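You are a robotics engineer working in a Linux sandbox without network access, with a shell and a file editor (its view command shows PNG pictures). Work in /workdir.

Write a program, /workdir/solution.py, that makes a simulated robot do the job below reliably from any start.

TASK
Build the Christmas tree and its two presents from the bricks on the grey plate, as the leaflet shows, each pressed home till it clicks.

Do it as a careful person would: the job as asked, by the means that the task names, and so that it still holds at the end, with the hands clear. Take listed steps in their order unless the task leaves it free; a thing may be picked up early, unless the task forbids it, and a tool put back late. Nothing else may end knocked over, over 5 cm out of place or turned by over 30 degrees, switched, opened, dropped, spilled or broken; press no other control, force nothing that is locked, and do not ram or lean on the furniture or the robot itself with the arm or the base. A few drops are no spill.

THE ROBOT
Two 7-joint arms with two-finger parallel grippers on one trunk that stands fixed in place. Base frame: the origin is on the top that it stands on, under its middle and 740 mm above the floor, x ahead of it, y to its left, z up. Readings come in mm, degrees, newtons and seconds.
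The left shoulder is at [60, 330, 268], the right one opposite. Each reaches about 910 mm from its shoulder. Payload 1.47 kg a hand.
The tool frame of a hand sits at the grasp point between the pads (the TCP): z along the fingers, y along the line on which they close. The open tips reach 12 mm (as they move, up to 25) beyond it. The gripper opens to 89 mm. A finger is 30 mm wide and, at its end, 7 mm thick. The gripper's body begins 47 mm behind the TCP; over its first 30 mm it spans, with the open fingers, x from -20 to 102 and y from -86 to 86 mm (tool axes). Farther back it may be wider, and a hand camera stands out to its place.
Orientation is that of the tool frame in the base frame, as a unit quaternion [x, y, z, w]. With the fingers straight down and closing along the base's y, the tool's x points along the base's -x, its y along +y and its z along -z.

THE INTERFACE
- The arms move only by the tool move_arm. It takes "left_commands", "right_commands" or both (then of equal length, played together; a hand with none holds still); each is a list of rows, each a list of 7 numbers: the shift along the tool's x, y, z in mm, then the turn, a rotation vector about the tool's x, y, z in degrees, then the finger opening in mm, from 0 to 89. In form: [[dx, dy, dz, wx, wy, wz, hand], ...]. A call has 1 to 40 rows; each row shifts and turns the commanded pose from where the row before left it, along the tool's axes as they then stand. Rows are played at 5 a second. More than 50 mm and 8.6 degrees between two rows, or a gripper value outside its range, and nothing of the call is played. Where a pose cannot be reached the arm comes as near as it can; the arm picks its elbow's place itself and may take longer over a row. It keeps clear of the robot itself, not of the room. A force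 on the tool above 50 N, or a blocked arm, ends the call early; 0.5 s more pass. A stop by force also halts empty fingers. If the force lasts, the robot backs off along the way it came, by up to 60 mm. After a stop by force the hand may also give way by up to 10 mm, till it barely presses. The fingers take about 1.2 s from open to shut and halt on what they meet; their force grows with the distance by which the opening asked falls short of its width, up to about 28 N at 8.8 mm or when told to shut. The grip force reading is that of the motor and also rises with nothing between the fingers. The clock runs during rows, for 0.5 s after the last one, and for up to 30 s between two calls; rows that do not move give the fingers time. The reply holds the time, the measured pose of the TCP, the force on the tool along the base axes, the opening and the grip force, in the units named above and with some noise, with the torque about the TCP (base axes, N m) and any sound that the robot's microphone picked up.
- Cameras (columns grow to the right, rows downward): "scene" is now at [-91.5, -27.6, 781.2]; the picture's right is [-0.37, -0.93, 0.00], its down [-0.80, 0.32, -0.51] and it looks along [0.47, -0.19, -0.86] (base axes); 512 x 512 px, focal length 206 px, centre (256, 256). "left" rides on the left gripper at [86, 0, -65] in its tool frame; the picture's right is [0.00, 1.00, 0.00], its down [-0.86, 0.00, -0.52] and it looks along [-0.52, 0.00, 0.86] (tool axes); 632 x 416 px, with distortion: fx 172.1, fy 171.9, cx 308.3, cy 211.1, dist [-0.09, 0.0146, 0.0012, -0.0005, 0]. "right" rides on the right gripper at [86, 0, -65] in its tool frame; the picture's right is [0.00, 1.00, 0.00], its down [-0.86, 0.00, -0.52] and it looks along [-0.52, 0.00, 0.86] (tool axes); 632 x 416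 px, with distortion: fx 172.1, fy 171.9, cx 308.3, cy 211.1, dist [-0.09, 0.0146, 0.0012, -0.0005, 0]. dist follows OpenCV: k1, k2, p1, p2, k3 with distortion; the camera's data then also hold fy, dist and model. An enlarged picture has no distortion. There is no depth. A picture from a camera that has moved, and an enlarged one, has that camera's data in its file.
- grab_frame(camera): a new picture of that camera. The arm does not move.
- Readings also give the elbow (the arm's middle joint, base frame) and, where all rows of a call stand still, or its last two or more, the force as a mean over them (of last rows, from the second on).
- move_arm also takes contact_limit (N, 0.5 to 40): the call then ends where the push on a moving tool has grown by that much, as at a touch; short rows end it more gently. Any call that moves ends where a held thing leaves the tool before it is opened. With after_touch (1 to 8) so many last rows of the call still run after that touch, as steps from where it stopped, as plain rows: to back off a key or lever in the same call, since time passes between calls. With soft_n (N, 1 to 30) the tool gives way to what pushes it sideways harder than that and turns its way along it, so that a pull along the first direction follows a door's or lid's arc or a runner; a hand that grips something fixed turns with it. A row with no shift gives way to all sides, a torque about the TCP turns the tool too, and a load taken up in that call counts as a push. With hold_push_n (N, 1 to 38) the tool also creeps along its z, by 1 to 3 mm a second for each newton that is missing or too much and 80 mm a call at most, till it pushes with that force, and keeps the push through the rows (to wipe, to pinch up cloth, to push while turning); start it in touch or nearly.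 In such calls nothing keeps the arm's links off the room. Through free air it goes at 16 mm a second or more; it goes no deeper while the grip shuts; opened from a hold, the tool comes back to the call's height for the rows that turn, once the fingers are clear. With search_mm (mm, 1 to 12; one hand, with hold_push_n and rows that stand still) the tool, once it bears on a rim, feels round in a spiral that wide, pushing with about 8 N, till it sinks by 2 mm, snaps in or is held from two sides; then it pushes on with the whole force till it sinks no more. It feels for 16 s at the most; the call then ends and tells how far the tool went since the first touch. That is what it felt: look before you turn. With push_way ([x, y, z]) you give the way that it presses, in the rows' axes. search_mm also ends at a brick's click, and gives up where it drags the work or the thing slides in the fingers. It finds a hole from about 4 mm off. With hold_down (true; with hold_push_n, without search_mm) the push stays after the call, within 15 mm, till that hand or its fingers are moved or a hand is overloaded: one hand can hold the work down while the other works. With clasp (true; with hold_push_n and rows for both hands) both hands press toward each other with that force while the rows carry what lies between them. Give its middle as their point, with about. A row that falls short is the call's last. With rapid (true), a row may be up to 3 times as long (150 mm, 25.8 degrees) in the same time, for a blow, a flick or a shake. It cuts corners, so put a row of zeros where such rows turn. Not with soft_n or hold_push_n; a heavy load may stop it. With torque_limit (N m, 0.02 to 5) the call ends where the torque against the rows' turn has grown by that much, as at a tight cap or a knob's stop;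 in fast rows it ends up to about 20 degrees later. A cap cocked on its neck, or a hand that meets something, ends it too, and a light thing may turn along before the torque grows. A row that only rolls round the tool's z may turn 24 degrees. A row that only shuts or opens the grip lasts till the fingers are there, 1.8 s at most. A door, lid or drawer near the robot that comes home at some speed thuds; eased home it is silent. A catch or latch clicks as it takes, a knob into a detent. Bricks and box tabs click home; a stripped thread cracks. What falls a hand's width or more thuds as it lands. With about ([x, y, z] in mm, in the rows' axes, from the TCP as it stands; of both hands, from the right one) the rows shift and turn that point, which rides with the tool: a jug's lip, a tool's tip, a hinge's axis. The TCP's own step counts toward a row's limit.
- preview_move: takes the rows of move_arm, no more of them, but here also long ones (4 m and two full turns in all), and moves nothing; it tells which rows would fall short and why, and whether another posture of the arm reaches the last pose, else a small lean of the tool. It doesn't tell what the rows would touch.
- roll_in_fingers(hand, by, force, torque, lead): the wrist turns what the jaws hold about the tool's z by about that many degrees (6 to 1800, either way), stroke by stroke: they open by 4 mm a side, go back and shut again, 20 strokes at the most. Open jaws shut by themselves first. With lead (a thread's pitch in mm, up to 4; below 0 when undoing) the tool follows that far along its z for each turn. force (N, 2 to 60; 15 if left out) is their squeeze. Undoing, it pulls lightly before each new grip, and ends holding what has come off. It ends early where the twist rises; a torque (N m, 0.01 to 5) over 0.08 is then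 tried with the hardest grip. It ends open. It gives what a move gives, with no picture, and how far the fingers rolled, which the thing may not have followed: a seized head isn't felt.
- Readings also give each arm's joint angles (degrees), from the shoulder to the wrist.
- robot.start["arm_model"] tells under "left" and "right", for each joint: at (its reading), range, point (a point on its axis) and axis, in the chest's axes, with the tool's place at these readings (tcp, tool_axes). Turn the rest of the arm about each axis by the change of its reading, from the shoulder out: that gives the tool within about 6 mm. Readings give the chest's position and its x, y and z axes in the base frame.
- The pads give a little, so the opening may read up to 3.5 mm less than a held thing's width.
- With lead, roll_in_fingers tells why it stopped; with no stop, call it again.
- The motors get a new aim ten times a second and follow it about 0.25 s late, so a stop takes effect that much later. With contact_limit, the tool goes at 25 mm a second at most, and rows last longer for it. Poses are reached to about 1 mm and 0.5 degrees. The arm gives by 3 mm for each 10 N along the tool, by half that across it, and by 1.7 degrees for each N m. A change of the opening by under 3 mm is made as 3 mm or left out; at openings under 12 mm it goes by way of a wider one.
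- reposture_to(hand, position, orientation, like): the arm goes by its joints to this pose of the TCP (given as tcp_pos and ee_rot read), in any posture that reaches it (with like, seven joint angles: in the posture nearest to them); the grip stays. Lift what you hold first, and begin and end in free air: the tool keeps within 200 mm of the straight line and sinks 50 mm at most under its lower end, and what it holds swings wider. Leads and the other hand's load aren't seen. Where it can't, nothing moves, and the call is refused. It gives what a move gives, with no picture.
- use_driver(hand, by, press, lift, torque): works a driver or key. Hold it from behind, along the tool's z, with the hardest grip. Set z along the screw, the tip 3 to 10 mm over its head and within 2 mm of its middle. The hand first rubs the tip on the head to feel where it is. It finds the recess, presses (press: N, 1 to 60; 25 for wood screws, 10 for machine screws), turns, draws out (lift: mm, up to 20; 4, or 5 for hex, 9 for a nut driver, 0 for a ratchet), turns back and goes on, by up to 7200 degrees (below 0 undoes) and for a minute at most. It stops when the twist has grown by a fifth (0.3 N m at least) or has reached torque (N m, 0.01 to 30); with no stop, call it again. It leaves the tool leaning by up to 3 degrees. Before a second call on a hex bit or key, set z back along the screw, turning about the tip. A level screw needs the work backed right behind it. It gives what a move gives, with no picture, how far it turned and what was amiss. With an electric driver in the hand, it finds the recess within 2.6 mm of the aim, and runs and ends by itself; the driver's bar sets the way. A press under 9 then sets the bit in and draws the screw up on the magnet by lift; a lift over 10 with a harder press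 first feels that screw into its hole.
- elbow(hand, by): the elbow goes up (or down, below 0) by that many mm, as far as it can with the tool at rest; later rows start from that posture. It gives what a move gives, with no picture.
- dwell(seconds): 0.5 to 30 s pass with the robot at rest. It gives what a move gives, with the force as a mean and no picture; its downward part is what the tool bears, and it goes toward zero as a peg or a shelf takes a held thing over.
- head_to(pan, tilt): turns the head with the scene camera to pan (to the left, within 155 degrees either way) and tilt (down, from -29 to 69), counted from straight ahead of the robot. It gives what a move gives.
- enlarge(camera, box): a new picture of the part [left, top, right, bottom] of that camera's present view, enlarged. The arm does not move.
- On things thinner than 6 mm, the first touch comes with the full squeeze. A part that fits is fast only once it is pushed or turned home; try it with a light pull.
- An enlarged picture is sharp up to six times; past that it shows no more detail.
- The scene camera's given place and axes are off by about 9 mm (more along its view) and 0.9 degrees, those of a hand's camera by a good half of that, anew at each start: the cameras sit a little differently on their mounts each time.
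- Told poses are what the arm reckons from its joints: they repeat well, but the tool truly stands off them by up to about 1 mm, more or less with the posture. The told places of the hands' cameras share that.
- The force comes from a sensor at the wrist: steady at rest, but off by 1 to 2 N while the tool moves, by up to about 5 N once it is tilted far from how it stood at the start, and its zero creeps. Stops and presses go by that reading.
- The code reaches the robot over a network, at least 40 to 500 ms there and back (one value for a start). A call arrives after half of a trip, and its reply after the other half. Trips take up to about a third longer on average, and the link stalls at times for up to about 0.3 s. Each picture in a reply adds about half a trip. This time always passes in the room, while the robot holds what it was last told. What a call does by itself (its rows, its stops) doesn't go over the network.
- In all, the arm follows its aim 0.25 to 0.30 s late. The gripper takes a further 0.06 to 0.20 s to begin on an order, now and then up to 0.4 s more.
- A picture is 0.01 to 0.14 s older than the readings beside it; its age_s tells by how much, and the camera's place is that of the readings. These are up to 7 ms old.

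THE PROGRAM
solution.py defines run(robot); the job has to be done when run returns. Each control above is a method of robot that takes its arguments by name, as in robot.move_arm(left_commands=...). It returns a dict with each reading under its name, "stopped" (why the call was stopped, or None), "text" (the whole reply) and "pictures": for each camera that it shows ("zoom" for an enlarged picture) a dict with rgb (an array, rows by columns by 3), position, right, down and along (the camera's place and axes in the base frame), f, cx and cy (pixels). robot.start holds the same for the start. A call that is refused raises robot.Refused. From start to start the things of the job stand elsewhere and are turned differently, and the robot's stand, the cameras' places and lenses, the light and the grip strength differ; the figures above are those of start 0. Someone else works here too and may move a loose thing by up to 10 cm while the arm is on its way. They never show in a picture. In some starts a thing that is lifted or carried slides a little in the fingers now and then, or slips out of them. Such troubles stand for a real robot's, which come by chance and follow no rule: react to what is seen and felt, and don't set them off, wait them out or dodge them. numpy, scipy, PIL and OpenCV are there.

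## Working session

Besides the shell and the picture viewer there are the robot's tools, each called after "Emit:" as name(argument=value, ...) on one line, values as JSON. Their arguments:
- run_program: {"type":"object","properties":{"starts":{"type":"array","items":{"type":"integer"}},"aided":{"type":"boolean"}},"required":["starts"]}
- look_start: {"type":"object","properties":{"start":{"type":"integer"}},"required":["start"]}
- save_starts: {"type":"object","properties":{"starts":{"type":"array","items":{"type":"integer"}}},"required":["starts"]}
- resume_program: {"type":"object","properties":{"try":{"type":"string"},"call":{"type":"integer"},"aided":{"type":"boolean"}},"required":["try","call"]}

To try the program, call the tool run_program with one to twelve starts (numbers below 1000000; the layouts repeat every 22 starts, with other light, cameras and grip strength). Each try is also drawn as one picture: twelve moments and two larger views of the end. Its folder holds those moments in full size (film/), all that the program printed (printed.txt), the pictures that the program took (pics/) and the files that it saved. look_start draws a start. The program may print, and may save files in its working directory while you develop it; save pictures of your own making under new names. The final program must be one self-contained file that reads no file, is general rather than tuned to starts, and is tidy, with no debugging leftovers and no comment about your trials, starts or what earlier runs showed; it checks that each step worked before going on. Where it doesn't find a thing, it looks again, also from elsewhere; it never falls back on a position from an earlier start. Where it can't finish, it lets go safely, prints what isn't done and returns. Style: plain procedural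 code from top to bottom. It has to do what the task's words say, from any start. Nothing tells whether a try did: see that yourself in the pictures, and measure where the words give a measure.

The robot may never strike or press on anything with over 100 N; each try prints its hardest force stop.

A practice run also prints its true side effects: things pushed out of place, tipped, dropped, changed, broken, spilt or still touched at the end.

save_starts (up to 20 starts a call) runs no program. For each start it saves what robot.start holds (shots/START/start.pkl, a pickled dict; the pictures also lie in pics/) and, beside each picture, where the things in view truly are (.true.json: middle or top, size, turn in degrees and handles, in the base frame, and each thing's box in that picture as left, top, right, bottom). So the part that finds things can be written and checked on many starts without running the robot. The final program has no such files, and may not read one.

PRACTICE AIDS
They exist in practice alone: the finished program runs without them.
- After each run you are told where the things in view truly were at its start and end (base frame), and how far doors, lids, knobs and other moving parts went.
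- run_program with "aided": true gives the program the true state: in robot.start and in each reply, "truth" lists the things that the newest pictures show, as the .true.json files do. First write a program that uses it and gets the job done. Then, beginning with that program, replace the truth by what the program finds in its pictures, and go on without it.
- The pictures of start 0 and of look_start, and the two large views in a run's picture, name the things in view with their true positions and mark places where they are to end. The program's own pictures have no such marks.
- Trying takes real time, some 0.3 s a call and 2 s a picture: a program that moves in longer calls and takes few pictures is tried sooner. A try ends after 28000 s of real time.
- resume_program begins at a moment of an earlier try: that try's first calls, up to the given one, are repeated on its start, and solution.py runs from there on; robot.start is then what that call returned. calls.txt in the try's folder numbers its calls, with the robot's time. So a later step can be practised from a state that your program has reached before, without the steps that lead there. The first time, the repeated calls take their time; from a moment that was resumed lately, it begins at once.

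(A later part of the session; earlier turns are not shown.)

```bash
cd /workdir; cat src/30_move.py src/40_see.py
```

```text
# ---------------------------------------------------------------- moving

def tool_pose(hand):
    T = shift(*world.state[hand + "_tcp_pos"])
    T[:3, :3] = Rotation.from_quat(world.state[hand + "_ee_rot"]).as_matrix()
    return T


def joint_angles(hand):
    return np.array(world.state[hand + "_joint angles"], float)


def play(hand, rows, **options):
    """Play rows of shifts and turns at the hand's present opening. Returns why they were stopped, if they were."""
    commands = [[float(v) for v in row] + [float(world.gap[hand])] for row in rows]
    world.state = world.robot.move_arm(**{hand + "_commands": commands}, **options)
    for row in rows:
        world.aim[hand] = world.aim[hand] @ untwist(row)
    if world.state["stopped"] or deviation(world.aim[hand], tool_pose(hand)) > 3:
        world.aim[hand] = tool_pose(hand)
    return world.state["stopped"]


def rows_between(start, goal, step=25):
    """Rows that take the tool along a straight line."""
    way = twist(inverse(start) @ goal)
    count = int(max(np.linalg.norm(way[:3]) / step, np.linalg.norm(way[3:]) / 6)) + 1
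    return [np.r_[turn(*(-way[3:] * i / count))[:3, :3] @ way[:3], way[3:]] / count for i in range(count)]


def move_straight(hand, goal, step=25, **options):
    return play(hand, rows_between(world.aim[hand], goal, step), **options)


def set_gap(hand, gap):
    if gap != world.gap[hand]:
        world.gap[hand] = gap
        play(hand, [np.zeros(6)])


def aim_at(hand, T, joints):
    """Send the arm to a pose by its joints."""
    world.state = world.robot.reposture_to(hand=hand, position=T[:3, 3].tolist(), like=joints.tolist(),
                                           orientation=Rotation.from_matrix(T[:3, :3]).as_quat().tolist())
    world.aim[hand] = tool_pose(hand) if world.state["stopped"] else T


def relax(hand):
    """Take any load off the arm by aiming it at where it is."""
    aim_at(hand, tool_pose(hand), joint_angles(hand))


def swing(hand, goal):
    """Go to a posture by the joints, in legs so short that the tool stays near a straight line."""
    start = joint_angles(hand)
    way = forward(hand, np.linspace(start, goal, 9))[0]
    places = way[:, :3, 3]
    stray = np.linalg.norm(places - np.linspace(places[0], places[-1], 9), axis=1).max()
    if stray > 110 or places[:, 2].min() < min(places[0, 2], places[-1, 2]) - 25:
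        swing(hand, (start + goal) / 2)
        swing(hand, goal)
        return
    aim_at(hand, way[-1], goal)
    if world.state["stopped"] or np.linalg.norm(tool_pose(hand)[:3, 3] - places[-1]) > 8:
        raise Trouble(f"the arm did not arrive: {world.state['stopped']}")


def travel(hand, goal):
    """Take the arm to a posture along a clear path."""
    for stop in plan_path(hand, goal):
        swing(hand, stop)


def park(hand):
    if np.abs(joint_angles(hand) - PARKED).max() > 15:
        travel(hand, PARKED)


# ---------------------------------------------------------------- pictures and edge fits

def told_pose(picture):
    T = shift(*picture["position"])
    T[:3, :3] = Rotation.from_matrix(np.c_[picture["right"], picture["down"], picture["along"]]).as_matrix()
    return T


def hand_solids(gap):
    """The fingers and the gripper's body as they hide things from the hand's camera."""
    y, z = gap / 2, tip_reach(gap)
    pad = box(-15.3, 15.3, y - 0.9, y + 2, z - 42, z + 0.5)
    finger = np.r_[box(-17, 17, y + 0.5, y + 8, z - 42, z + 0.5), box(-9, 9, y + 0.5, y + 16, z - 42, z - 8)]
    link = np.r_[box(-13, 13, y, y + 26, z - 45, z - 35), box(-13, 13, 10, 85, -62, -60)]
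    parts = [part * [1, side, 1] for part in (pad, finger, link) for side in (1, -1)]
    return np.concatenate([solid(part) for part in parts + [box(-38, 38, -56, 56, -150, -44)]])


def make_view(picture, camera):
    """A picture with its camera's corrected pose, its colour gradients and what the hand hides in it."""
    smooth = cv2.GaussianBlur(picture["rgb"].astype(np.float32), (0, 0), 0.9)
    gx, gy = (cv2.Sobel(smooth, cv2.CV_32F, dx, 1 - dx, scale=1 / 8) for dx in (1, 0))
    level = (cv2.GaussianBlur(smooth.max(2), (0, 0), 3) + 40) / 170
    tensor = np.dstack([(gx * gx).sum(2), (gx * gy).sum(2), (gy * gy).sum(2)]) / level[..., None] ** 2
    tool, told, hiding = None, told_pose(picture), NOTHING
    if camera in HANDS:
        tool = tool_pose(camera)
        told, hiding = tool @ world.mount[camera], moved(tool, hand_solids(world.state[camera + "_finger_gap"]))
    return SimpleNamespace(smooth=smooth, tensor=tensor, f=picture["f"], tool=tool, hiding=hiding,
                           centre=np.array([picture["cx"], picture["cy"]]) - 0.5, size=np.array(smooth.shape[1::-1]),
                           told=told, pose=told @ world.correction[camera])


def look(hand, points):
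    """An enlarged view from a hand's camera that takes in these points."""
    lens = world.lenses[hand]
    size = np.array(lens["rgb"].shape[1::-1])
    p = apply(inverse(tool_pose(hand) @ world.mount[hand] @ world.correction[hand]), points)
    p = np.c_[np.clip(p[:, :2] / np.maximum(p[:, 2:], 10), -2.5, 2.5), np.ones(len(p))]
    matrix = np.array([[lens["f"], 0, lens["cx"]], [0, lens["fy"], lens["cy"]], [0, 0, 1]])
    pixels = cv2.projectPoints(p, np.zeros(3), np.zeros(3), matrix, np.array(lens["dist"]))[0][:, 0]
    low, high = np.clip([pixels.min(0), pixels.max(0)], 0, size)
    half = size * np.clip(((high - low) / size).max(), 1 / 6, 1) / 2
    centre = np.clip((low + high) / 2, half, size - half)
    reply = world.robot.enlarge(camera=hand, box=[round(v) for v in (*(centre - half), *(centre + half))])
    return make_view(reply["pictures"]["zoom"], hand)


def around(place, radius, height=25):
    """Points that mark out the room around a place."""
    return np.r_[circle(radius, -height / 2, 8), circle(radius, height / 2, 8)] + place


def project(view, points):
    p = apply(inverse(view.pose), points)
    return view.f * p[..., :2] / np.maximum(p[..., 2:], 1) + view.centre


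def on_level(view, pixels, z):
    """The points at this height that these pixels show."""
    rays = np.insert((np.asarray(pixels) - view.centre) / view.f, 2, 1, axis=-1) @ view.pose[:3, :3].T
    return view.pose[:3, 3] + rays * (z - view.pose[2, 3]) / np.minimum(rays[..., 2:], -1e-3)


def pixels_per_mm(view, T):
    return view.f / max((inverse(view.pose) @ T)[2, 3], 30)


def in_picture(view, pixels, margin=3):
    return ((pixels > margin) & (pixels < view.size - 1 - margin)).all(-1)


def hidden(points, eye, solids):
    """Which points the solids hide from the eye."""
    planes = solids.reshape(-1, 4).astype(np.float32)
    here = (points.astype(np.float32) @ planes[:, :3].T + planes[:, 3] + 0.2).reshape(len(points), len(solids), 10)
    there = (planes[:, :3] @ eye + planes[:, 3] + 0.2).astype(np.float32).reshape(-1, 10)
    crossing = here / (here - there + 1e-6)
    enter = np.where(here > 0, np.where(there < 0, crossing, 2), 0).max(2)
    leave = np.where((here <= 0) & (there > 0), crossing, 1).min(2)
    return (enter < leave).any(1)


def seen_edges(view, shape, T, others=NOTHING, most=1200):
    """The shape's edge points and directions that the camera can see with the shape at this pose."""
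    pick = np.linspace(0, len(shape.points) - 1, min(most, len(shape.points))).astype(int)
    pick = pick[in_picture(view, project(view, apply(T, shape.points[pick])))]
    solids = np.r_[shape.solids, view.hiding @ T, others @ T]
    pick = pick[~hidden(shape.points[pick], apply(inverse(T), view.pose[:3, 3]), solids)]
    return shape.points[pick], shape.ways[pick]


def edge_normals(view, T, points, ways):
    pixels = project(view, apply(T, points))
    along = project(view, apply(T, points + 0.1 * ways)) - pixels
    return pixels, along[:, ::-1] * [1, -1] / (np.linalg.norm(along, axis=1)[:, None] + 1e-9)


def edge_strength(tensor, nx, ny):
    """How strongly the colour changes across a line with this normal, less the change along it."""
    across = tensor[..., 0] * nx ** 2 + 2 * tensor[..., 1] * nx * ny + tensor[..., 2] * ny ** 2
    return np.sqrt(np.maximum(across - 3 * (tensor[..., 0] + tensor[..., 2] - across), 0))


def nearest_edges(view, pixels, normals, reach):
    """For each pixel: how far along its normal the likeliest edge lies, and how clear that is (0 to 1)."""
    steps = np.arange(-int(reach) - 2, int(reach) + 3)
    samples = (pixels[:, None] + normals[:, None] * steps[:, None]).astype(np.float32)
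    tensor = cv2.remap(view.tensor, samples[..., 0], samples[..., 1], cv2.INTER_LINEAR)
    strength = edge_strength(tensor, normals[:, :1], normals[:, 1:])
    before, here, after = strength[:, :-2], strength[:, 1:-1], strength[:, 2:]
    offset = steps[1:-1] + 0.5 * (after - before) / np.maximum(2 * here - before - after, 1e-3)
    clear = here ** 2 / (here ** 2 + 3.0 ** 2) * ((here >= before) & (here > after))
    best = np.argmax(clear * here ** 0.3 * np.exp(-np.minimum((offset / reach) ** 2, 30)), axis=1)
    rows = np.arange(len(best))
    return np.clip(offset[rows, best], -reach - 2, reach + 2), clear[rows, best]


def fit_edges(view, shape, T, freedom, reach, others=NOTHING):
    """Move a shape from this pose until its edges lie on the picture's. Returns the pose and the match.

    freedom tells how far it may be off along and about its own axes; reach, how far to look for edges.
    """
    start, scale = T, pixels_per_mm(view, T)
    stiffness = np.diag(1 / np.square(freedom))
    for round_, radius in enumerate(np.geomspace(max(reach * scale, 2), 1.5, 10)):
        if round_ % 4 == 0:
            points, ways = seen_edges(view, shape, T, others)
            if len(points) < 20:
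                return T, 0.0
        pixels, normals = edge_normals(view, T, points, ways)
        offset, clear = nearest_edges(view, pixels, normals, radius)
        in_camera = inverse(view.pose) @ T
        p = apply(in_camera, points)
        pull = np.c_[normals, -(normals * p[:, :2]).sum(1) / p[:, 2]] * view.f / p[:, 2:] @ in_camera[:3, :3]
        J = np.c_[pull, np.radians(np.cross(points, pull))]
        drift, step = twist(inverse(start) @ T), np.zeros(6)
        for _ in range(3):
            weight = clear / (1 + ((offset - J @ step) / (0.5 * radius)) ** 2) / radius ** 2
            step = np.linalg.solve(J.T * weight @ J + stiffness, J.T @ (weight * offset) - stiffness @ drift)
        T = T @ untwist(step)
    return T, edge_match(view, T, points, ways)


def edge_match(view, T, points, ways):
    """The share of these edge points that lie on an edge of the picture."""
    tolerance = max(1.2, 0.3 * pixels_per_mm(view, T))
    offset, clear = nearest_edges(view, *edge_normals(view, T, points, ways), tolerance)
    return float(np.mean(clear * np.exp(-0.5 * (offset / tolerance) ** 2)))
```

```bash
cd /workdir; cat src/42_search.py src/50_bricks.py src/55_survey.py
```

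```text
# ---------------------------------------------------------------- searching a picture

def colour_mask(view, colour):
    first, last, palest, fullest, darkest, brightest = COLOURS[colour]
    hue, saturation, value = cv2.split(cv2.cvtColor(view.smooth / 255, cv2.COLOR_RGB2HSV))
    return (((hue - first) % 360 <= last - first) & (palest <= saturation) & (saturation <= fullest)
            & (darkest <= value) & (value <= brightest)).astype(np.uint8)


def disc(radius):
    return cv2.getStructuringElement(cv2.MORPH_ELLIPSE, (2 * max(1, round(radius)) + 1,) * 2)


def silhouette(view, corners):
    """The pixels that a convex thing with these corners covers."""
    mask = np.zeros(view.size[::-1], np.uint8)
    cv2.fillConvexPoly(mask, cv2.convexHull(np.clip(project(view, corners), -9999, 9999).astype(np.int32)), 1)
    return mask


def evidence(view, spread):
    """For eight directions: how clearly an edge of that direction passes within spread pixels of each pixel."""
    maps = []
    for angle in np.arange(8) * np.pi / 8:
        strength = edge_strength(view.tensor, float(np.cos(angle)), float(np.sin(angle))) ** 2
        maps.append(cv2.GaussianBlur(cv2.dilate(strength / (strength + 5.0 ** 2), disc(spread)), (0, 0), spread / 2))
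    return np.stack(maps)


def search(view, shape, poses, offsets, maps, mask):
    """For each pose, the offset at which the shape best matches the edges and the mask. Best first."""
    def lookup(points):
        pixels = project(view, apply(T, points) + offsets[:, None])
        x, y = np.clip(pixels + 0.5, 0, view.size - 1).astype(int).transpose(2, 0, 1)
        return y, x

    found = []
    for T in poses:
        points, ways = seen_edges(view, shape, T, most=150)
        if len(points) < 20:
            continue
        normals = edge_normals(view, T, points, ways)[1]
        sector = np.round(np.arctan2(normals[:, 1], normals[:, 0]) * 8 / np.pi).astype(int) % 8
        inner = 0.8 * points[::3] + 0.2 * points.mean(0)
        scores = maps[(sector, *lookup(points))].mean(1) + 0.5 * mask[lookup(inner)].mean(1)
        found.append((scores.max(), shift(*offsets[scores.argmax()]) @ T))
    return sorted(found, key=lambda item: -item[0])


def grid(half_x, half_y, step):
    x, y = (np.arange(-(half // step), half // step + 1) * step for half in (half_x, half_y))
    return np.array(list(itertools.product(x, y, [0])), float)


def best_fit(view, shape, found, freedom, reach, others=NOTHING):
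    """The best of the edge fits from the search's first few poses."""
    if not found:
        return None, 0.0
    fits = [fit_edges(view, shape, T, freedom, reach, others) for _, T in found[:5]]
    fits.append(fit_edges(view, shape, max(fits, key=lambda fit: fit[1])[0], freedom, reach, others))
    return max(fits, key=lambda fit: fit[1])


# ---------------------------------------------------------------- finding the bricks

def middle(T):
    """The middle of a brick at this pose."""
    return apply(T, [0, 0, HEIGHT / 2])


def inside_board(points):
    """How far points lie inside the board's ends and its sides."""
    return BOARD[:2] - np.abs(apply(inverse(world.board), points)[..., :2])


def known_parts():
    return [(kind, world.plate @ T) for kind, T in build_parts()] + [(b.kind, b.pose) for b in world.loose]


def bodies(parts):
    return np.concatenate([NOTHING] + [moved(T, SHAPES[kind].solids[:1]) for kind, T in parts])


def loose_bodies():
    return bodies((brick.kind, brick.pose) for brick in world.loose)


def blobs(view, colour):
    """Patches of this colour near the board that no known brick explains, as masks and places. Largest first."""
    scale = pixels_per_mm(view, shift(*on_level(view, view.size / 2, 20)))
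    explained = silhouette(view, apply(world.leaflet, CARD))
    for kind, T in known_parts():
        if kind != "plate":
            explained |= silhouette(view, apply(T, SHAPES[kind].corners))
    mask = colour_mask(view, colour) > cv2.dilate(explained, disc(2 * scale))
    mask = cv2.morphologyEx(mask.astype(np.uint8), cv2.MORPH_OPEN, disc(0.7 * scale))
    mask = cv2.morphologyEx(mask, cv2.MORPH_CLOSE, disc(3 * scale))
    found = []
    for contour in cv2.findContours(mask, cv2.RETR_EXTERNAL, cv2.CHAIN_APPROX_SIMPLE)[0]:
        corners = on_level(view, cv2.convexHull(contour)[:, 0], 20)
        place = (corners.min(0) + corners.max(0)) / 2
        area = cv2.contourArea(corners[:, :2].astype(np.float32))
        if 250 < area < 30000 and inside_board(place).min() > -250:
            found.append(SimpleNamespace(mask=silhouette(view, corners), place=place, area=area, colour=colour,
                                         whole=in_picture(view, contour[:, 0]).all()))
    return sorted(found, key=lambda blob: -blob.area)


def supports(view, place, askew):
    """What a brick that is seen at this place may lie on: a height, and how it leans there."""
    inside = inside_board(place)
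    levels = [BOARD[2]] * int(inside.min() > -15) + [0] * int(inside.min() < 0)
    for kind, T in known_parts():
        top = apply(T, SHAPES[kind].corners)[:, 2].max()
        over = apply(inverse(T), on_level(view, project(view, place), top + 12))
        if (np.abs(over[:2]) < SHAPES[kind].half + 6).all():
            levels.append(top)
    if askew:
        return [(levels[0], turn(*axis)) for axis in circle(22, 0, 6)]
    options = [(level, np.eye(4)) for level in levels]
    for axis in np.flatnonzero((inside < 18) & (inside.min() > -60)):
        outward = world.board[:3, axis] * np.sign(apply(inverse(world.board), place)[axis])
        options += [(0, turn(*np.cross(angle * UP, outward))) for angle in (12, 22, 33)]
    return options


def set_down(kind, T, level):
    """The pose T, moved up or down until the part's lowest corner is at this level."""
    return shift(z=level - apply(T, SHAPES[kind].corners)[:, 2].min()) @ T


def identify(view, blob, lies, askew):
    """The brick that best explains a blob, with its match. lies is the slice of LIES to try."""
    scale = pixels_per_mm(view, shift(*blob.place))
    maps, mask = evidence(view, 1.6 * scale), blob.mask | colour_mask(view, "glare")
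    near = cv2.distanceTransform(1 - blob.mask, cv2.DIST_L2, 3) < (14 if blob.area < 1500 else 1) * scale
    best = SimpleNamespace(match=0, worth=0)
    for kind in sorted({kind for colour, kind, *_ in STEPS[len(world.built):] if colour == blob.colour}):
        shape, found = SHAPES[kind], []
        if shape.half.prod() > max(0.7 * blob.area, 300):
            continue
        for level, lean in supports(view, blob.place, askew):
            place, offsets = on_level(view, project(view, blob.place), level + 12), grid(70, 70, 2.4)
            x, y = np.clip(project(view, place + offsets), 0, view.size - 1).astype(int).T
            poses = [set_down(kind, shift(*place) @ lean @ turn(z=angle) @ lie @ shift(z=-HEIGHT / 2), level)
                     for lie, symmetry in LIES[kind][lies]
                     for angle in np.arange(0, symmetry, 5 if shape.half[0] > 20 else 7.5)]
            found += search(view, shape, poses, offsets[near[y, x]], maps, mask)
        found.sort(key=lambda item: -item[0])
        T, match = best_fit(view, shape, found, (4, 4, 3, 4, 4, 6), 2.5, bodies(known_parts()))
        if match:
            covered = silhouette(view, apply(T, shape.corners))
            worth = match + 0.3 * covered[blob.mask > 0].mean() + 0.3 * mask[covered > 0].mean()
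            if worth > best.worth:
                best = SimpleNamespace(colour=blob.colour, kind=kind, pose=T, match=match, worth=worth)
    return best


def belongs(brick, step):
    return (brick.colour, brick.kind) == step[:2]


def missing_bricks():
    """The colours and kinds that are still needed but whose places are not known."""
    return Counter(step[:2] for step in STEPS[len(world.built):]) - Counter((b.colour, b.kind) for b in world.loose)


def in_full_view(view, brick):
    corners = apply(brick.pose, SHAPES[brick.kind].corners)
    others = bodies(part for part in known_parts() if part[1] is not brick.pose)
    return (in_picture(view, project(view, corners), 8).all()
            and hidden(corners, view.pose[:3, 3], np.r_[view.hiding, others]).mean() < 0.25)


def update_bricks(view):
    """Follow the loose bricks that this view should show in full, or forget them, and note any new ones."""
    for brick in [brick for brick in world.loose if in_full_view(view, brick)]:
        world.loose = [other for other in world.loose if other is not brick]
        brick.pose, match = fit_edges(view, SHAPES[brick.kind], brick.pose, (4, 4, 2, 4, 4, 4), 3, bodies(known_parts()))
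        if match > 0.76:
            world.loose.append(brick)
    for colour in BRICK_COLOURS:
        tried = []
        while any(colour == missing for missing, _ in missing_bricks()) or not tried:
            blob = next((blob for blob in blobs(view, colour) if blob.whole
                         and all(np.linalg.norm(blob.place - place) > 5 for place in tried)), None)
            if blob is None:
                break
            tried.append(blob.place)
            brick = identify(view, blob, slice(1), False)
            for lies, askew in ((slice(1, None), False), (slice(None), True)):
                if brick.match < 0.72:
                    brick = max(brick, identify(view, blob, lies, askew), key=lambda b: b.worth)
            if brick.match > 0.55:
                world.loose.append(brick)


# ---------------------------------------------------------------- finding the board, the leaflet and the plate

def find_board_and_leaflet():
    """Find both roughly with the head's camera, turning the head until they are in view."""
    for head in (None, (0, 55), (-25, 55), (25, 55)):
        if head:
            world.state = world.robot.head_to(pan=head[0], tilt=head[1])
        view = make_view(world.robot.grab_frame(camera="scene")["pictures"]["scene"], "scene")
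        maps, freedom = evidence(view, 2), (30, 30, 10, 1, 1, 5)
        poses = [shift(500) @ shift(*p) @ turn(z=angle) for p in grid(160, 320, 160) for angle in range(0, 180, 3)]
        found = search(view, SHAPES["board"], poses, grid(80, 80, 13), maps, colour_mask(view, "mat"))
        board, match = best_fit(view, SHAPES["board"], found, freedom, 15)
        if match < 0.65:
            continue
        poses = [levelled(board, 0) @ turn(z=side) @ shift(0, 330) @ shift(*p) @ turn(z=angle)
                 for side in (0, 180) for p in grid(240, 0, 120) for angle in range(-45, 46, 3)]
        found = search(view, SHAPES["leaflet"], poses, grid(100, 100, 10), maps, colour_mask(view, "card"))
        leaflet, match = best_fit(view, SHAPES["leaflet"], found, freedom, 12)
        if match > 0.55:
            world.board, world.leaflet = levelled(board, 0), levelled(leaflet, 0)
            if (inverse(world.board) @ world.leaflet)[1, 3] < 0:  # the board's y shall point to the leaflet
                world.board = world.board @ turn(z=180)
            return
    raise Trouble("the board and the leaflet were not found")


def find_again(view, name, T, colour):
    """The level pose of the board or the leaflet near where it was, or that pose if it can't be made out."""
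    poses = [T @ turn(z=angle) for angle in np.arange(-12, 13, 1.5)]
    maps = evidence(view, 4 * pixels_per_mm(view, T))
    found = search(view, SHAPES[name], poses, grid(110, 110, 5), maps, colour_mask(view, colour))
    seen, match = best_fit(view, SHAPES[name], found, (20, 20, 6, 0.7, 0.7, 3), 8)
    return levelled(seen, 0) if match > 0.5 else T


def search_build(view, T, radius, angles, others=NOTHING, ceiling=np.inf):
    """Search for the plate, with what is built on it, within this radius of a pose and at these turns from it."""
    shape = build_shape(ceiling)
    maps = evidence(view, 1.8 * pixels_per_mm(view, T))
    mask = np.max([colour_mask(view, colour) for colour in {"grey"} | {step[0] for step in world.built}], axis=0)
    found = search(view, shape, [T @ turn(z=angle) for angle in angles], grid(radius, radius, 2.7), maps, mask)
    return best_fit(view, shape, found, (8, 8, 10, 2, 2, 4), 3.5, others)


def find_plate(hand, view):
    """Look closely at the palest patches of the board in this view until one of them is the plate."""
    places = apply(world.board, grid(BOARD[0], BOARD[1], 8) + BOARD[2] * UP)
    pixels = project(view, places[:, None] + np.r_[circle(20, 8, 8), circle(42, 8, 16)])
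    x, y = np.clip(pixels, 0, view.size - 1).astype(int).transpose(2, 0, 1)
    paleness = np.maximum(2 * view.smooth.min(2) - view.smooth.max(2), 0)[y, x].mean(1)
    for _ in range(4):
        place = places[paleness.argmax()]
        T, match = search_build(look(hand, around(place + 50 * UP, 120, 110)), shift(*place), 50,
                                range(0, 360 if world.built else 180, 3))
        if match > 0.5:
            return T
        paleness[np.linalg.norm(places - place, axis=1) < 55] = -1
    raise Trouble("the plate was not found")


def solve_mount(sights, plate):
    """The camera's correction and the plate's pose that best explain several sights of the plate.

    A sight is the camera's told pose and the plate's pose as seen from it.
    """
    marks = rectangle(60, 44, 8)

    def misses(v):
        correction, T = untwist(v[:6]), plate @ untwist(v[6:])
        lying = np.arctan((apply(T, marks)[:, 2] - 8 - BOARD[2]) / 3) * 3  # the plate most likely lies on the board
        seen = [apply(inverse(told @ correction) @ T, marks) - apply(pose, marks) for told, pose in sights]
        return np.r_[v[:3] / 12, v[3:6] / 1.2, lying, np.ravel(seen) / 0.5]

    v = least_squares(misses, np.zeros(12)).x
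    return untwist(v[:6]), plate @ untwist(v[6:])


def calibrate(hand):
    """Work out how a hand's camera sits on its mount from views of the plate from several sides."""
    top = apply(world.plate, build_shape().corners)[:, 2].max()
    tools = np.array([shift(*world.plate[:2, 3], top) @ turn(z=angle) @ FINGERS_DOWN @ turn(y=pitch) @ shift(z=-back)
                      for back in (120, 200) for pitch in (15, 0, 30, 45) for angle in range(0, 360, 15)])
    joints, fine = reachable(hand, tools, hand_spheres(89), 25)
    sights, left_to_try = [], list(np.flatnonzero(fine))
    while left_to_try and len(sights) < 4:
        goal = min(left_to_try, key=lambda i: 10 * (i // 24) + abs(joints[i, 6] - (100, 0, -100, 50)[len(sights)]))
        left_to_try.remove(goal)
        travel(hand, joints[goal])
        view = look(hand, apply(world.plate, build_shape().corners * [1.25, 1.3, 1]))
        T, match = search_build(view, world.plate, 22, (-4, -2, 0, 2, 4))
        if match > 0.6:
            sights.append((view.told, inverse(view.pose) @ T))
            world.correction[hand], world.plate = solve_mount(sights, T)
        elif len(left_to_try) < fine.sum() - 6:
            break
    if len(sights) < 3:
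        raise Trouble(f"the {hand} camera did not get enough views of the plate")
    world.calibrated.add(hand)


def overlook(along, across):
    """Take the nearer hand high over this place on the board, with its camera facing the leaflet."""
    over = world.board @ shift(along, across, 300) @ turn(z=-90) @ FINGERS_DOWN
    for hand in sorted(HANDS, key=lambda h: (h not in world.calibrated, np.linalg.norm(SHOULDERS[h] - over[:3, 3]))):
        park(other(hand))
        joints, fine = reachable(hand, over, hand_spheres(89), 20)
        if fine[0] and not world.held[hand]:
            set_gap(hand, 89)
            travel(hand, joints[0])
            return hand
    return None


def survey():
    """Find everything afresh from above, from more places as long as something is missing."""
    world.loose, plate_found = [], False
    for along, across in ((0, -50), (-180, -50), (180, -50), (0, -150), (-90, 30), (90, 30), (0, -50)):
        try:
            hand = overlook(along, across)
            if hand is None:
                continue
            view = look(hand, apply(world.board, rectangle(380, 200, 0)))
            world.board = find_again(view, "board", world.board, "mat")
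            world.leaflet = find_again(look(hand, apply(world.leaflet, CARD * 1.15)), "leaflet", world.leaflet, "card")
            if not plate_found:
                world.plate, plate_found = find_plate(hand, view), True
            if hand not in world.calibrated:
                calibrate(hand)
                return survey()
        except Trouble as trouble:
            print(f"While looking around: {trouble}.")
            continue
        for end in (-1, 1):
            view = look(hand, apply(world.board @ shift(end * 250), rectangle(300, 260, 10)))
            for colour in BRICK_COLOURS:
                for blob in blobs(view, colour):
                    if any(np.linalg.norm(blob.place - still.place) < 20 for still in blobs(view, colour)):
                        update_bricks(look(hand, around(blob.place, 70)))
        if not missing_bricks():
            return
    if not plate_found:
        raise Trouble("the plate was not found")
```

```bash
cd /workdir; cat src/60_plan.py
```

```text
# ---------------------------------------------------------------- planning how to hold a brick

PAD = np.array(list(itertools.product(np.arange(-15, 16, 3), [0], np.arange(-25.5, 0, 3))), float)
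LOOK_BACK = 60  # the hand looks at a brick from this far before it takes it


def closing_frames(brick):
    """Frames in a brick's middle whose y is a line on which the fingers can close, and whose z points up."""
    x, y, z = brick.pose[:3, :3].T
    upright = tilt(brick.pose) < 45
    axes = [y] if brick.kind == "slope" else [y, x]
    if abs(z[2]) < 0.7:
        axes = [np.cross(z, UP)] if brick.kind == "round" else axes + [z]
    for axis in axes:
        for side in (1, -1) * int(abs(axis[2]) < 0.7):
            across = side * axis / np.linalg.norm(axis)
            along = np.cross(across, z if upright else UP)
            frame = shift(*middle(brick.pose))
            frame[:3, :3] = np.c_[along, across, np.cross(along, across)]
            frame[:3, ::2] /= np.linalg.norm(along)
            yield frame


def grasps(brick, plain):
    """Ways to grasp a brick, best first. Plain ones stand square and nearly straight on it."""
    options = []
    for frame in closing_frames(brick):
        corners = apply(inverse(frame) @ brick.pose, SHAPES[brick.kind].corners)
        low, high = corners.min(0), corners.max(0)
        width = round(high[1] - low[1], 1)
        if width > (40 if plain else 70):
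            continue
        pitches, skews = ((0, 12, -12), (0,)) if plain else ((0, 15, -15, 30, -30, 45, -45, 55), (0, 12, -12, 22, -22))
        slides = np.array([0, 3, -3, 6, -6, 10, -10] + [20, -20] * int(high[0] > 25 and not plain))
        for pitch, skew, slide, rise in itertools.product(pitches, skews, slides, (8, 11) if plain else (4, 8, 11)):
            lean = np.radians(pitch)
            height = max(low[2] + rise - 3 * bool(pitch and plain) + 16 * abs(np.sin(lean)), high[2] - 24)
            tips = (frame @ shift(slide + 8 * np.sin(2 * lean), (low[1] + high[1]) / 2, height) @ turn(z=skew)
                    @ FINGERS_DOWN @ turn(y=pitch))
            overlap = 9 * np.sum(depth_outside(apply(inverse(brick.pose) @ tips, PAD), SHAPES[brick.kind].solids[:1]) < 0)
            span = width + 2 * max(high[0] + abs(slide), 16) * np.sin(np.radians(abs(skew)))
            for play_, cost in ((16, 0), (8, 3)):
                if overlap > 90 and span + play_ <= 89:
                    cost += (abs(pitch) / 4 + abs(skew) + abs(slide) / 3 + abs(rise - 8) + (width > 40) * 4
                             + max(0, 200 - overlap) / 20)
                    tool = tips @ shift(z=-tip_reach(width))
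                    grip = inverse(tool) @ frame @ turn(z=skew) @ inverse(frame) @ brick.pose
                    options.append(SimpleNamespace(tool=tool, grip=grip, width=width, gap=round(span + play_), cost=cost))
    return sorted(options, key=lambda option: option.cost)


def free_grasps(hand, brick, options):
    """Those of the options that this hand can look at, approach and take, with the postures to look from."""
    free = []
    for gap in {option.gap for option in options}:
        some = [option for option in options if option.gap == gap and not any(
            hand == who and deviation(tool, option.tool) < 7 for who, tool in world.shunned)]
        if some:
            tools = np.array([option.tool for option in some])
            spheres = np.r_[hand_spheres(gap), hand_spheres(some[0].width)]
            low, fine = reachable(hand, tools, spheres, 1.5, brick)
            fine &= hand_room(tools @ shift(z=-15), spheres, obstacles(brick)) > 1.5
            high = np.zeros_like(low)
            high[fine], fine[fine] = reachable(hand, tools[fine] @ shift(z=-LOOK_BACK), spheres, 8)
            fine &= np.abs(high - low).max(1) < 40
            free += [(option.cost + np.abs(q - joint_angles(hand)).max() / 100 + max(0, abs(q[6]) - 140) / 10, option, q)
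                     for option, q, ok in zip(some, high, fine) if ok]
    return [(option, q) for _, option, q in sorted(free, key=lambda item: item[0])]


def hover_height(step):
    """How far over its seat a brick is clear of all that is built."""
    top = max(T[2, 3] for _, T in build_parts()) + HEIGHT + STUD
    return max(top + 12 - seat(step)[2, 3], 20) if world.built else 20


def plan_place(hand, step, grip, margin, lenient):
    """The pose on the plate for a brick held with this grip, or None if the hand can't press it in there."""
    closing = np.abs(grip[1, :2])
    if tilt(grip @ FINGERS_DOWN) > 20 or (closing.max() if KINDS[step[1]][2] == 90 else closing[1]) < 0.95:
        return None
    seats = np.array([seat(step) @ turn(z=angle) for angle in range(0, 360, KINDS[step[1]][2])])
    tools = world.plate @ seats @ inverse(grip)
    spheres = opening_spheres(32)
    joints, fine = reachable(hand, tools, spheres, margin)
    top = apply(seat(step), rectangle(10, 10, HEIGHT + STUD))
    blind = np.array([hidden(top, eye[:3, 3], bodies(build_parts())).any()
                      for eye in seats @ inverse(grip) @ world.mount[hand]])
    fine &= lenient | ~blind
    for share in (1 / 3, 2 / 3, 1):
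        if fine.any():
            fine[fine] = reachable(hand, shift(z=share * hover_height(step)) @ tools[fine], spheres, margin)[1]
    if not fine.any():
        return None
    room = np.minimum(hand_room(tools, spheres[spheres[:, 3] > 0], obstacles()), 12)
    cost = np.maximum(np.abs(joints[:, 6]), 130) + abs(joints[:, 6] - joint_angles(hand)[6]) / 10 - 5 * room
    return seats[np.argmin(np.where(fine, cost + 200 * blind, np.inf))]


def disorder(kind, T):
    """How many quarter turns in the hand a brick that lies like this is from standing upright."""
    up = T[2, :3]
    if up[2] > 0.7:
        return 0
    if up[2] < -0.7:
        return 3
    return 2 if abs(up[1]) > 0.7 and kind in ("2x6", "slope") else 1


def rests(kind):
    """The lies in which a brick can be put down, with the leans about a lower edge from which it settles into them."""
    a, b = SHAPES[kind].half
    edges = np.array([(a, 0, 0), (-a, 0, 0), (0, b, 0), (0, -b, 0)])
    leans = [shift(*edge) @ turn(*np.cross(UP, np.sign(edge)) * angle) @ shift(*-edge)
             for angle in (18, 36) for edge in edges if angle * abs(edge.sum()) < 900]
    sides = [turn(y=-90), turn(x=90), turn(x=-90)] + [turn(y=90)] * (kind != "slope")
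    sides.sort(key=lambda lie: disorder(kind, lie))
    return [(np.eye(4), lean) for lean in [np.eye(4)] + leans] + [(lie, np.eye(4)) for lie in sides]


RESTS = {kind: rests(kind) for kind in KINDS}


def resting_poses(kind, grip, spheres, limit):
    """The ways to set a held brick down at height zero with less disorder than the limit, best first.

    Each is the pose in which it is let go and the pose into which it settles: an upright brick may be let go
    leaning on an edge. A limit above 3 takes it as it hangs, as low as the fingers allow.
    """
    ways = [(FINGERS_DOWN @ turn(*twist(grip)[3:]), np.eye(4))] if limit > 3 else RESTS[kind]
    poses = []
    for lie, lean in ways:
        _, closing, pointing = grip[:3, :3] @ (lie @ lean)[2, :3]  # how steeply the tool's axes then rise
        if disorder(kind, lie) < limit and pointing < -0.47 and abs(closing) < 0.25:
            settled = set_down(kind, lie @ shift(z=-HEIGHT / 2), 0)
            lowest = (apply(settled @ lean @ inverse(grip), spheres[:, :3])[:, 2] - spheres[:, 3]).min()
            if lowest > 1 or limit > 3:
                poses.append((shift(z=max(0, 1 - lowest)) @ settled @ lean, settled))
    return poses


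def free_places(hand, kind, grip, width, limit):
    """Such pairs of poses at free places on the board that this hand can reach, best first."""
    spots = apply(world.board, grid(BOARD[0] - 50, BOARD[1] - 45, 22) + BOARD[2] * UP)
    blocks = np.concatenate([moved(T, SHAPES[part].block) for part, T in known_parts()])
    room = depth_outside(spots + 4 * UP, blocks) - np.linalg.norm(SHAPES[kind].half)
    cost = (np.linalg.norm(spots - tool_pose(hand)[:3, 3], axis=1) / 4 - 4 * np.minimum(room, 35)
            + np.linalg.norm(spots - world.plate[:3, 3], axis=1) + 1000 * (room < 8))
    spots = spots[np.argsort(cost)[:max(1, np.sum(room >= 8))]]
    places = np.array([shift(*spot) for spot in np.r_[spots[:10], spots[10:110:4]]])
    places = (places[:, None] @ [turn(z=angle) for angle in range(0, 360, 30)]).reshape(-1, 4, 4)
    spheres = opening_spheres(width)
    for released, settled in resting_poses(kind, grip, spheres, limit):
        tools = places @ released @ inverse(grip)
        joints, fine = reachable(hand, tools, spheres, 0.9)
        for away in (shift(z=45) @ tools, tools @ shift(z=-LOOK_BACK)):
            fine[fine] = reachable(hand, away[fine], spheres, 8)[1]
        cost = (np.arange(len(places)) // 12 + np.abs(joints - joint_angles(hand)).max(1) / 20
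                + np.abs(joints[:, 6]) / 40)
        for place in places[fine][np.argsort(cost[fine])]:
            yield place @ released, place @ settled


def nearer_hands():
    return sorted(HANDS, key=lambda hand: np.linalg.norm(SHOULDERS[hand] - world.plate[:3, 3]))


def plan_grasp(hand, brick, limit, lenient):
    """A plan to take a brick and put it down with less disorder than the limit or, with limit 0, to build it in."""
    step, tried = STEPS[len(world.built)], set()
    if limit == 0 and not belongs(brick, step):
        return None
    options = [option for option in grasps(brick, limit == 0)
               if limit == 0 or resting_poses(brick.kind, option.grip, opening_spheres(option.width), limit)]
    for grasp, joints in free_grasps(hand, brick, options):
        grip = tuple(np.round(twist(grasp.grip) / 3))
        if grip not in tried and (plan_place(hand, step, grasp.grip, 2.5, lenient) if limit == 0 else
                                  next(free_places(hand, brick.kind, grasp.grip, grasp.width, limit), None)) is not None:
            return SimpleNamespace(hand=hand, brick=brick, grasp=grasp, joints=joints, limit=max(limit, 1))
        tried.add(grip)
    return None


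def plan_pick(bricks, lenient):
    """A plan that builds one of these bricks in or turns it more upright, or else only takes it to a better place.

    Unless lenient, it rather regrasps than use the farther hand or lose sight of the seat.
    """
    ways = sorted(itertools.product(nearer_hands(), (0, 1, 4)), key=lambda way: way[1] if lenient else way[1] > 1)
    plans = (plan_grasp(hand, brick, disorder(brick.kind, brick.pose) + slack, lenient)
             for hand, slack in ways for brick in bricks)
    return next(filter(None, plans), None)


def plan_put_down(hand):
    """Where to let go of the held brick, and the brick as it then lies: if possible, well to be taken again."""
    held = world.held[hand]
    for limit in (held.limit, 3, 4):
        places = itertools.islice(free_places(hand, held.kind, held.grip, held.width, limit), 200)
        options = [(released, SimpleNamespace(colour=held.colour, kind=held.kind, pose=settled))
                   for released, settled in places if all(deviation(settled, T) > 12 for T in world.used_places)]
        for taker, (released, brick) in itertools.product(nearer_hands(), options[:6] + options[6::17]):
            if (not belongs(held, STEPS[len(world.built)])
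                    or plan_grasp(taker, brick, disorder(brick.kind, brick.pose), True)):
                return released, brick
        if options:
            return options[0]
    raise Trouble("there is no place to put the brick down")
```

```bash
cd /workdir; cat src/70_act.py src/80_run.py
```

```text
# ---------------------------------------------------------------- picking, putting down and pressing in

def look_at_held(hand, also=np.zeros((0, 3))):
    """A view of the held brick and of these points. The grip is measured in it."""
    held = world.held[hand]
    shape = SHAPES[held.kind]
    view = look(hand, np.r_[apply(tool_pose(hand) @ held.grip, shape.corners * 1.3 - 3 * UP), also])
    axes = np.abs(held.grip[:3, :3])  # flat between the pads, it can only slide along them and turn in their plane
    freedom, others = np.r_[(3, 1, 3) @ axes, (0.15, 0.7, 0.7) @ axes], bodies(known_parts()[1:])
    T, match = fit_edges(view, shape, view.tool @ held.grip, freedom, 2, others)
    if match < 0.68:
        pivot = view.tool @ shift(z=18)
        poses = [pivot @ turn(y=angle) @ shift(z=-18) @ held.grip for angle in range(-60, 61, 6)]
        offsets = grid(20, 16, 2)[:, [0, 2, 1]] @ view.tool[:3, :3].T
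        maps = evidence(view, 1.4 * pixels_per_mm(view, T))
        found = search(view, shape, poses, offsets, maps, colour_mask(view, held.colour) | colour_mask(view, "glare"))
        slid, better = best_fit(view, shape, found, (3, 3, 3, 4, 4, 4), 2.5, others)
        if better > max(match + 0.08, 0.66):
            T, match = slid, better
    if match < 0.5:
        raise Trouble("the brick is not seen between the fingers")
    held.grip = inverse(view.tool) @ T
    return view


def pick(plan):
    """Take the brick, lift it and see how it sits in the fingers."""
    hand, grasp = plan.hand, plan.grasp
    set_gap(hand, grasp.gap)
    if move_straight(hand, grasp.tool @ shift(z=-22)) or move_straight(hand, grasp.tool, contact_limit=6):
        raise Trouble("the fingers met something beside the brick")
    if deviation(grasp.tool, tool_pose(hand)) > 3:
        raise Trouble("the hand did not get to the brick")
    set_gap(hand, 0)
    if abs(world.state[hand + "_finger_gap"] - grasp.width + 1) > 4:
        raise Trouble("the fingers did not close on the brick")
    world.loose, world.last_grasp = [brick for brick in world.loose if brick is not plan.brick], None
    world.held[hand] = SimpleNamespace(colour=plan.brick.colour, kind=plan.brick.kind, limit=plan.limit,
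                                       grip=grasp.grip, width=grasp.width)
    lift = shift(z=45) @ tool_pose(hand) if tilt(grasp.tool @ FINGERS_DOWN) < 20 else shift(z=20) @ tool_pose(hand) @ shift(z=-40)
    if move_straight(hand, lift, step=15):
        raise Trouble(f"lifting the brick failed: {world.state['stopped']}")
    look_at_held(hand)


def approach(step, lenient):
    """Bring a hand to the step's brick, or to one in its way, and return the plan that holds for how it lies now."""
    seen_from = None
    for _ in range(5):
        bricks = sorted(world.loose, key=lambda b: apart(b.pose, world.plate if seen_from is None else seen_from))
        wanted = [brick for brick in bricks if belongs(brick, step)]
        if not wanted:
            raise Trouble("it is not in sight")
        beside = sorted((b for b in bricks if not belongs(b, step) and apart(b.pose, wanted[0].pose) < 90),
                        key=lambda b: apart(b.pose, wanted[0].pose))
        plan = plan_pick(wanted, lenient) or plan_pick(beside, lenient)
        if plan is None:
            world.shunned.clear()
            raise Trouble("no hand can take it")
        hand, look_from = plan.hand, plan.grasp.tool @ shift(z=-LOOK_BACK)
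        if seen_from is not None and deviation(look_from, tool_pose(hand)) < 12:
            return plan
        park(other(hand))
        if hand not in world.calibrated:
            calibrate(hand)
        set_gap(hand, plan.grasp.gap)
        world.last_grasp = hand, plan.grasp.tool
        travel(hand, plan.joints)
        seen_from = plan.brick.pose
        update_bricks(look(hand, around(middle(seen_from), SHAPES[plan.brick.kind].half[0] + 50)))
        if any(missing == step[:2] for missing in missing_bricks()):
            update_bricks(look(hand, around(middle(seen_from), 160)))
    raise Trouble("it keeps turning up elsewhere")


def carry(hand, pose):
    """Take the held brick to this pose."""
    joints, fine = reachable(hand, pose @ inverse(world.held[hand].grip), hand_spheres(32), 0)
    if not fine[0]:
        raise Trouble("the arm can't carry the brick there")
    travel(hand, joints[0])


def let_go(hand):
    """Open the fingers a little and draw them back."""
    set_gap(hand, min(89, round(world.state[hand + "_finger_gap"]) + 9))
    world.held[hand] = None
    move_straight(hand, tool_pose(hand) @ shift(z=-35))


def put_down(hand):
    """Set the held brick down on a free part of the board, as near to upright as it can be."""
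    held = world.held[hand]
    pose, brick = plan_put_down(hand)
    world.used_places.append(brick.pose)
    carry(hand, shift(z=45) @ pose)
    look_at_held(hand)
    if not move_straight(hand, shift(z=8) @ pose @ inverse(held.grip), contact_limit=8):
        move_straight(hand, shift(z=-3) @ pose @ inverse(held.grip), step=1.5, contact_limit=3)
    let_go(hand)
    world.loose.append(brick)


def fit_build(view, others, radius=12):
    """Find the plate, and what is built on it up to the next brick's top, within this radius of where it was."""
    ceiling = seat(STEPS[len(world.built)])[2, 3] + HEIGHT + STUD + 1
    fit = fit_edges(view, build_shape(ceiling), world.plate, (4, 4, 2, 0.3, 0.3, 3), 3, others)
    if fit[1] < 0.74:
        angles = np.linspace(-1, 1, 1 + 2 * (radius // 12 + 3)) * (radius / 5 + 6)
        fit = max(fit, search_build(view, world.plate, radius, angles, others, ceiling), key=lambda fit: fit[1])
    if fit[1] < 0.58:
        raise Trouble("the plate is not where it was")
    world.plate = fit[0]


def sight(hand, target):
    """Measure the held brick and the build in one view. Returns the brick's pose as seen from its target."""
    held, corners = world.held[hand], build_shape().corners
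    beneath = corners[corners[:, 2] > target[2, 3] - 42]
    beneath = np.clip(beneath, target[:3, 3] - 60, target[:3, 3] + [60, 60, 25])
    view = look_at_held(hand, apply(world.plate, beneath))
    brick = view.tool @ held.grip
    fit_build(view, np.r_[moved(brick, SHAPES[held.kind].solids), loose_bodies()])
    return inverse(world.plate @ target) @ brick


def locate_build(hand, step):
    """Make sure where the plate is, in a view of all of it, with the step's brick in the hand or on its seat."""
    held, shape = world.held[hand], SHAPES[step[1]]
    corners = np.r_[build_shape().corners * [1.3, 1.4, 1], apply(seat(step), shape.corners * 1.4)]
    view = look(hand, apply(world.plate, corners))
    brick = view.tool @ held.grip if held else world.plate @ seat(step) @ shift(z=1)
    others = np.r_[moved(brick, shape.solids), loose_bodies()]
    try:
        fit_build(view, others)
    except Trouble:  # someone may have moved it
        view = look(hand, np.r_[around(world.plate[:3, 3], 190), apply(world.plate, corners)])
        fit_build(view, others, 115)
    return view


def touch_down(hand, depth):
    """Lower the tool gently until it touches something. Returns whether it did."""
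    return move_straight(hand, shift(*(-depth * world.plate[:3, 2])) @ world.aim[hand], step=0.8, contact_limit=3)


def press(hand, force):
    """Push down on the build in stages, giving way sideways. Returns whether a brick clicked."""
    start = tool_pose(hand)
    for share in (0.3, 0.6, 0.85, 1):
        down = -world.plate[:3, 2] @ tool_pose(hand)[:3, :3]
        stopped = play(hand, np.zeros((8, 6)), hold_push_n=share * force, soft_n=1, push_way=down.tolist())
        clicked = "click" in str(world.state.get("heard"))
        if clicked or stopped or start[2, 3] - tool_pose(hand)[2, 3] > STUD + 2:
            break
    relax(hand)
    return clicked


def leans_on_neighbour(step):
    """Whether a step's brick stands back to back with one that is built already."""
    return step[1] == "slope" and any(built[4] == step[4] for built in world.built)


def line_up(hand, step, target, height):
    """Bring the held brick to this height over its target, and correct it by eye until it hangs true."""
    held = world.held[hand]
    wanted = target @ shift(2 * leans_on_neighbour(step), 0, height)  # it comes down clear of the neighbour
    for _ in range(4):
        goal = world.plate @ wanted @ inverse(held.grip)
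        if move_straight(hand, goal, contact_limit=8):
            raise Trouble("the brick met something on its way down")
        sight(hand, target)
        if deviation(world.plate @ wanted, goal @ held.grip) < 1:
            return


def press_held(hand, step, target):
    """Find the studs with the held brick and press it onto them. Returns whether it clicked home."""
    held, caught, misjudged = world.held[hand], False, np.zeros(2)
    snug = np.array([-0.5 * leans_on_neighbour(step), 0])  # the neighbour's side guides it
    for nudge in ((0, 0), (0, 0), (0.7, 0), (-0.7, 0), (0, 0.7), (0, -0.7), (1.3, 0), (-1.3, 0)):
        if not caught:
            line_up(hand, step, target, 7)
            move_straight(hand, world.plate @ target @ shift(*(snug + misjudged + nudge), 6) @ inverse(held.grip))
        touch_down(hand, 9)
        if press(hand, 28 if KINDS[held.kind][0] > 2 else 24):
            world.plate = tool_pose(hand) @ held.grip @ inverse(target)
            return sight(hand, target)[2, 3] < 1.2
        height = sight(hand, target)[2, 3]
        if height < 2.9 or caught:
            return False
        # It stands on the studs, so any other height is an error in depth, along the camera's line of sight.
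        eye = (inverse(world.plate @ target) @ tool_pose(hand) @ world.mount[hand])[:3, 3]
        misjudged = np.clip(eye[:2] / eye[2] * (height - STUD), -1, 1)
        move_straight(hand, shift(z=3) @ tool_pose(hand))
        caught = sight(hand, target)[2, 3] < height + 1  # the plate has come along
    raise Trouble("it does not go onto its studs")


def hover(hand, step, target):
    """Carry the held brick over its target. Returns whether the plate and the grip are still as expected."""
    held, pose = world.held[hand], world.plate @ target @ shift(z=hover_height(step))
    tool = pose @ inverse(held.grip)
    carry(hand, pose)
    locate_build(hand, step)
    sight(hand, target)
    needed = world.plate @ target @ shift(z=hover_height(step)) @ inverse(held.grip)
    return deviation(tool, needed) < 4


def place(hand, step, target):
    """Lower the held brick to its target, press it on and let go of it. Returns whether it clicked home."""
    if hover_height(step) > 25:  # it has neighbours to pass
        line_up(hand, step, target, hover_height(step))
    clicked = press_held(hand, step, target)
    let_go(hand)
    return clicked


def height_over_seat(view, step):
    """How high this step's brick sits over its seat in this view, or None if it is not there."""
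    colour, shape, T = step[0], SHAPES[step[1]], world.plate @ seat(step)
    others = np.r_[bodies((kind, world.plate @ at) for kind, at in build_parts()), loose_bodies()]
    fits = [fit_edges(view, shape, T @ shift(z=z), (0.3, 0.3, 2, 2, 2, 1), 1.2, others) for z in (0, 3)]
    seen, match = max(fits, key=lambda fit: fit[1])
    off = inverse(T) @ seen
    covered = silhouette(view, apply(seen, shape.corners)) > 0
    if match > 0.6 and apart(off, np.eye(4)) < 1.5 and colour_mask(view, colour)[covered].mean() > 0.3:
        return apply(off, rectangle(*shape.half, 0))[:, 2].max()
    return None


def press_from_above(hand, step):
    """Press a brick that sits on its studs home with the finger tips. Returns whether it clicked."""
    tips = np.array([world.plate @ seat(step) @ shift(z=HEIGHT + 2 * STUD + 5) @ turn(z=angle) @ FINGERS_DOWN
                     for angle in range(0, 360, 180 if step[1] == "slope" else 90)])
    tools = tips @ shift(z=-tip_reach(9))
    joints, fine = reachable(hand, shift(z=20) @ tools, hand_spheres(44), 3)
    if not fine.any():
        raise Trouble("the finger tips can't get on top of the brick")
    best = np.argmin(np.where(fine, np.abs(joints - joint_angles(hand)).max(1), np.inf))
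    travel(hand, joints[best])
    set_gap(hand, 9)
    move_straight(hand, tools[best], contact_limit=6)
    touch_down(hand, 13)
    clicked = press(hand, 38)
    move_straight(hand, shift(z=25) @ tools[best])
    set_gap(hand, 44)
    return clicked


def finish(hand, step, clicked):
    """Check that a brick which was let go is home, and press it again if it is not."""
    for _ in range(3):
        height = height_over_seat(locate_build(hand, step), step)
        if clicked and (height is None or height < 2.6) or height is not None and height < 1:
            world.built.append(step)
            return
        if height is None:
            break
        clicked = press_from_above(hand, step)
    raise Trouble("the brick is not home")
# ---------------------------------------------------------------- the job from start to end

def turn_plate_well():
    """The plate looks the same from both sides. Choose the front from which every brick has the board under it."""
    def support(T):
        return min(30, inside_board(np.array([apply(T, seat(step)[:3, 3]) for step in STEPS])).min())

    world.plate = max((world.plate, world.plate @ turn(z=180)),
                      key=lambda T: support(T) + 0.01 * T[:3, 1] @ world.board[:3, 1])


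def sits_on_seat(brick, step):
    off = inverse(world.plate @ seat(step)) @ brick.pose
    symmetry = KINDS[brick.kind][2]
    return (belongs(brick, step) and np.linalg.norm(off[:3, 3] - [0, 0, 2]) < 4 and tilt(off) < 10
            and abs((heading(off) + symmetry / 2) % symmetry - symmetry / 2) < 5)


def build_step(step):
    """Fetch the step's brick, regrasp it until it is held well, and press it in."""
    if any(sits_on_seat(brick, step) for brick in world.loose):
        world.loose = [brick for brick in world.loose if not sits_on_seat(brick, step)]
        hand = next(hand for hand in nearer_hands() if hand in world.calibrated)
        park(other(hand))
        finish(hand, step, press_from_above(hand, step))
        return
    hand = None
    for round_ in range(8):
        if hand is None or world.held[hand] is None:
            plan = approach(step, round_ > 0)
            pick(plan)
            hand = plan.hand
        held = world.held[hand]
        target = plan_place(hand, step, held.grip, 1, round_ > 0) if belongs(held, step) else None
        if target is None:
            put_down(hand)
        elif hover(hand, step, target):
            finish(hand, step, place(hand, step, target))
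            return
    raise Trouble("it could not be taken squarely")


def back_off():
    """After trouble: shun the grasp that failed, raise the hands, and put down what they still hold."""
    if world.last_grasp:
        world.shunned.append(world.last_grasp)
        world.last_grasp = None
    for hand in HANDS:
        if world.held[hand] and world.state[hand + "_finger_gap"] < 12:
            world.held[hand] = None
        if hand_room(tool_pose(hand), carried_spheres(hand), obstacles())[0] < 30:
            if not world.held[hand]:
                set_gap(hand, max(44, min(89, round(world.state[hand + "_finger_gap"]) + 4)))
            move_straight(hand, shift(z=20) @ tool_pose(hand) @ shift(z=-35))
        if world.held[hand]:
            put_down(hand)


def attempt(what, action, *arguments):
    """Run an action. Returns whether it went well; if not, says what went wrong."""
    try:
        action(*arguments)
    except (Trouble, world.robot.Refused) as trouble:
        print(f"Trouble with {what}: {trouble}.")
        return False
    return True


def set_out():
    """Raise the hands out of the head camera's view, and find everything."""
    for hand in HANDS:
        move_straight(hand, shift(z=max(0, 430 - tool_pose(hand)[2, 3])) @ tool_pose(hand))
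    find_board_and_leaflet()
    world.plate = world.board  # until the plate is found
    for hand in HANDS:
        park(hand)
    survey()
    turn_plate_well()


def run(robot):
    world.robot, world.state, world.lenses = robot, robot.start, robot.start["pictures"]
    world.mount = {hand: inverse(tool_pose(hand)) @ told_pose(world.lenses[hand]) for hand in HANDS}
    world.correction = {camera: np.eye(4) for camera in (*HANDS, "scene")}
    world.aim = {hand: tool_pose(hand) for hand in HANDS}
    world.gap, world.held = {hand: 89 for hand in HANDS}, {hand: None for hand in HANDS}
    world.built, world.loose, world.calibrated = [], [], set()
    world.shunned, world.used_places, world.last_grasp = [], [], None
    if not attempt("finding the things", set_out):
        print("Nothing is built.")
        return
    for step in STEPS:
        for _ in range(5):
            if attempt(f"the {step[0]} {step[1]} brick", build_step, step):
                break
            attempt("backing off", back_off) or attempt("backing off", back_off)
            attempt("looking around", survey)
        else:
            break
    for hand in HANDS:
        attempt(f"parking the {hand} arm", park, hand)
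    for colour, kind, *_ in STEPS[len(world.built):]:
        print(f"Not built in: the {colour} {kind} brick.")
```

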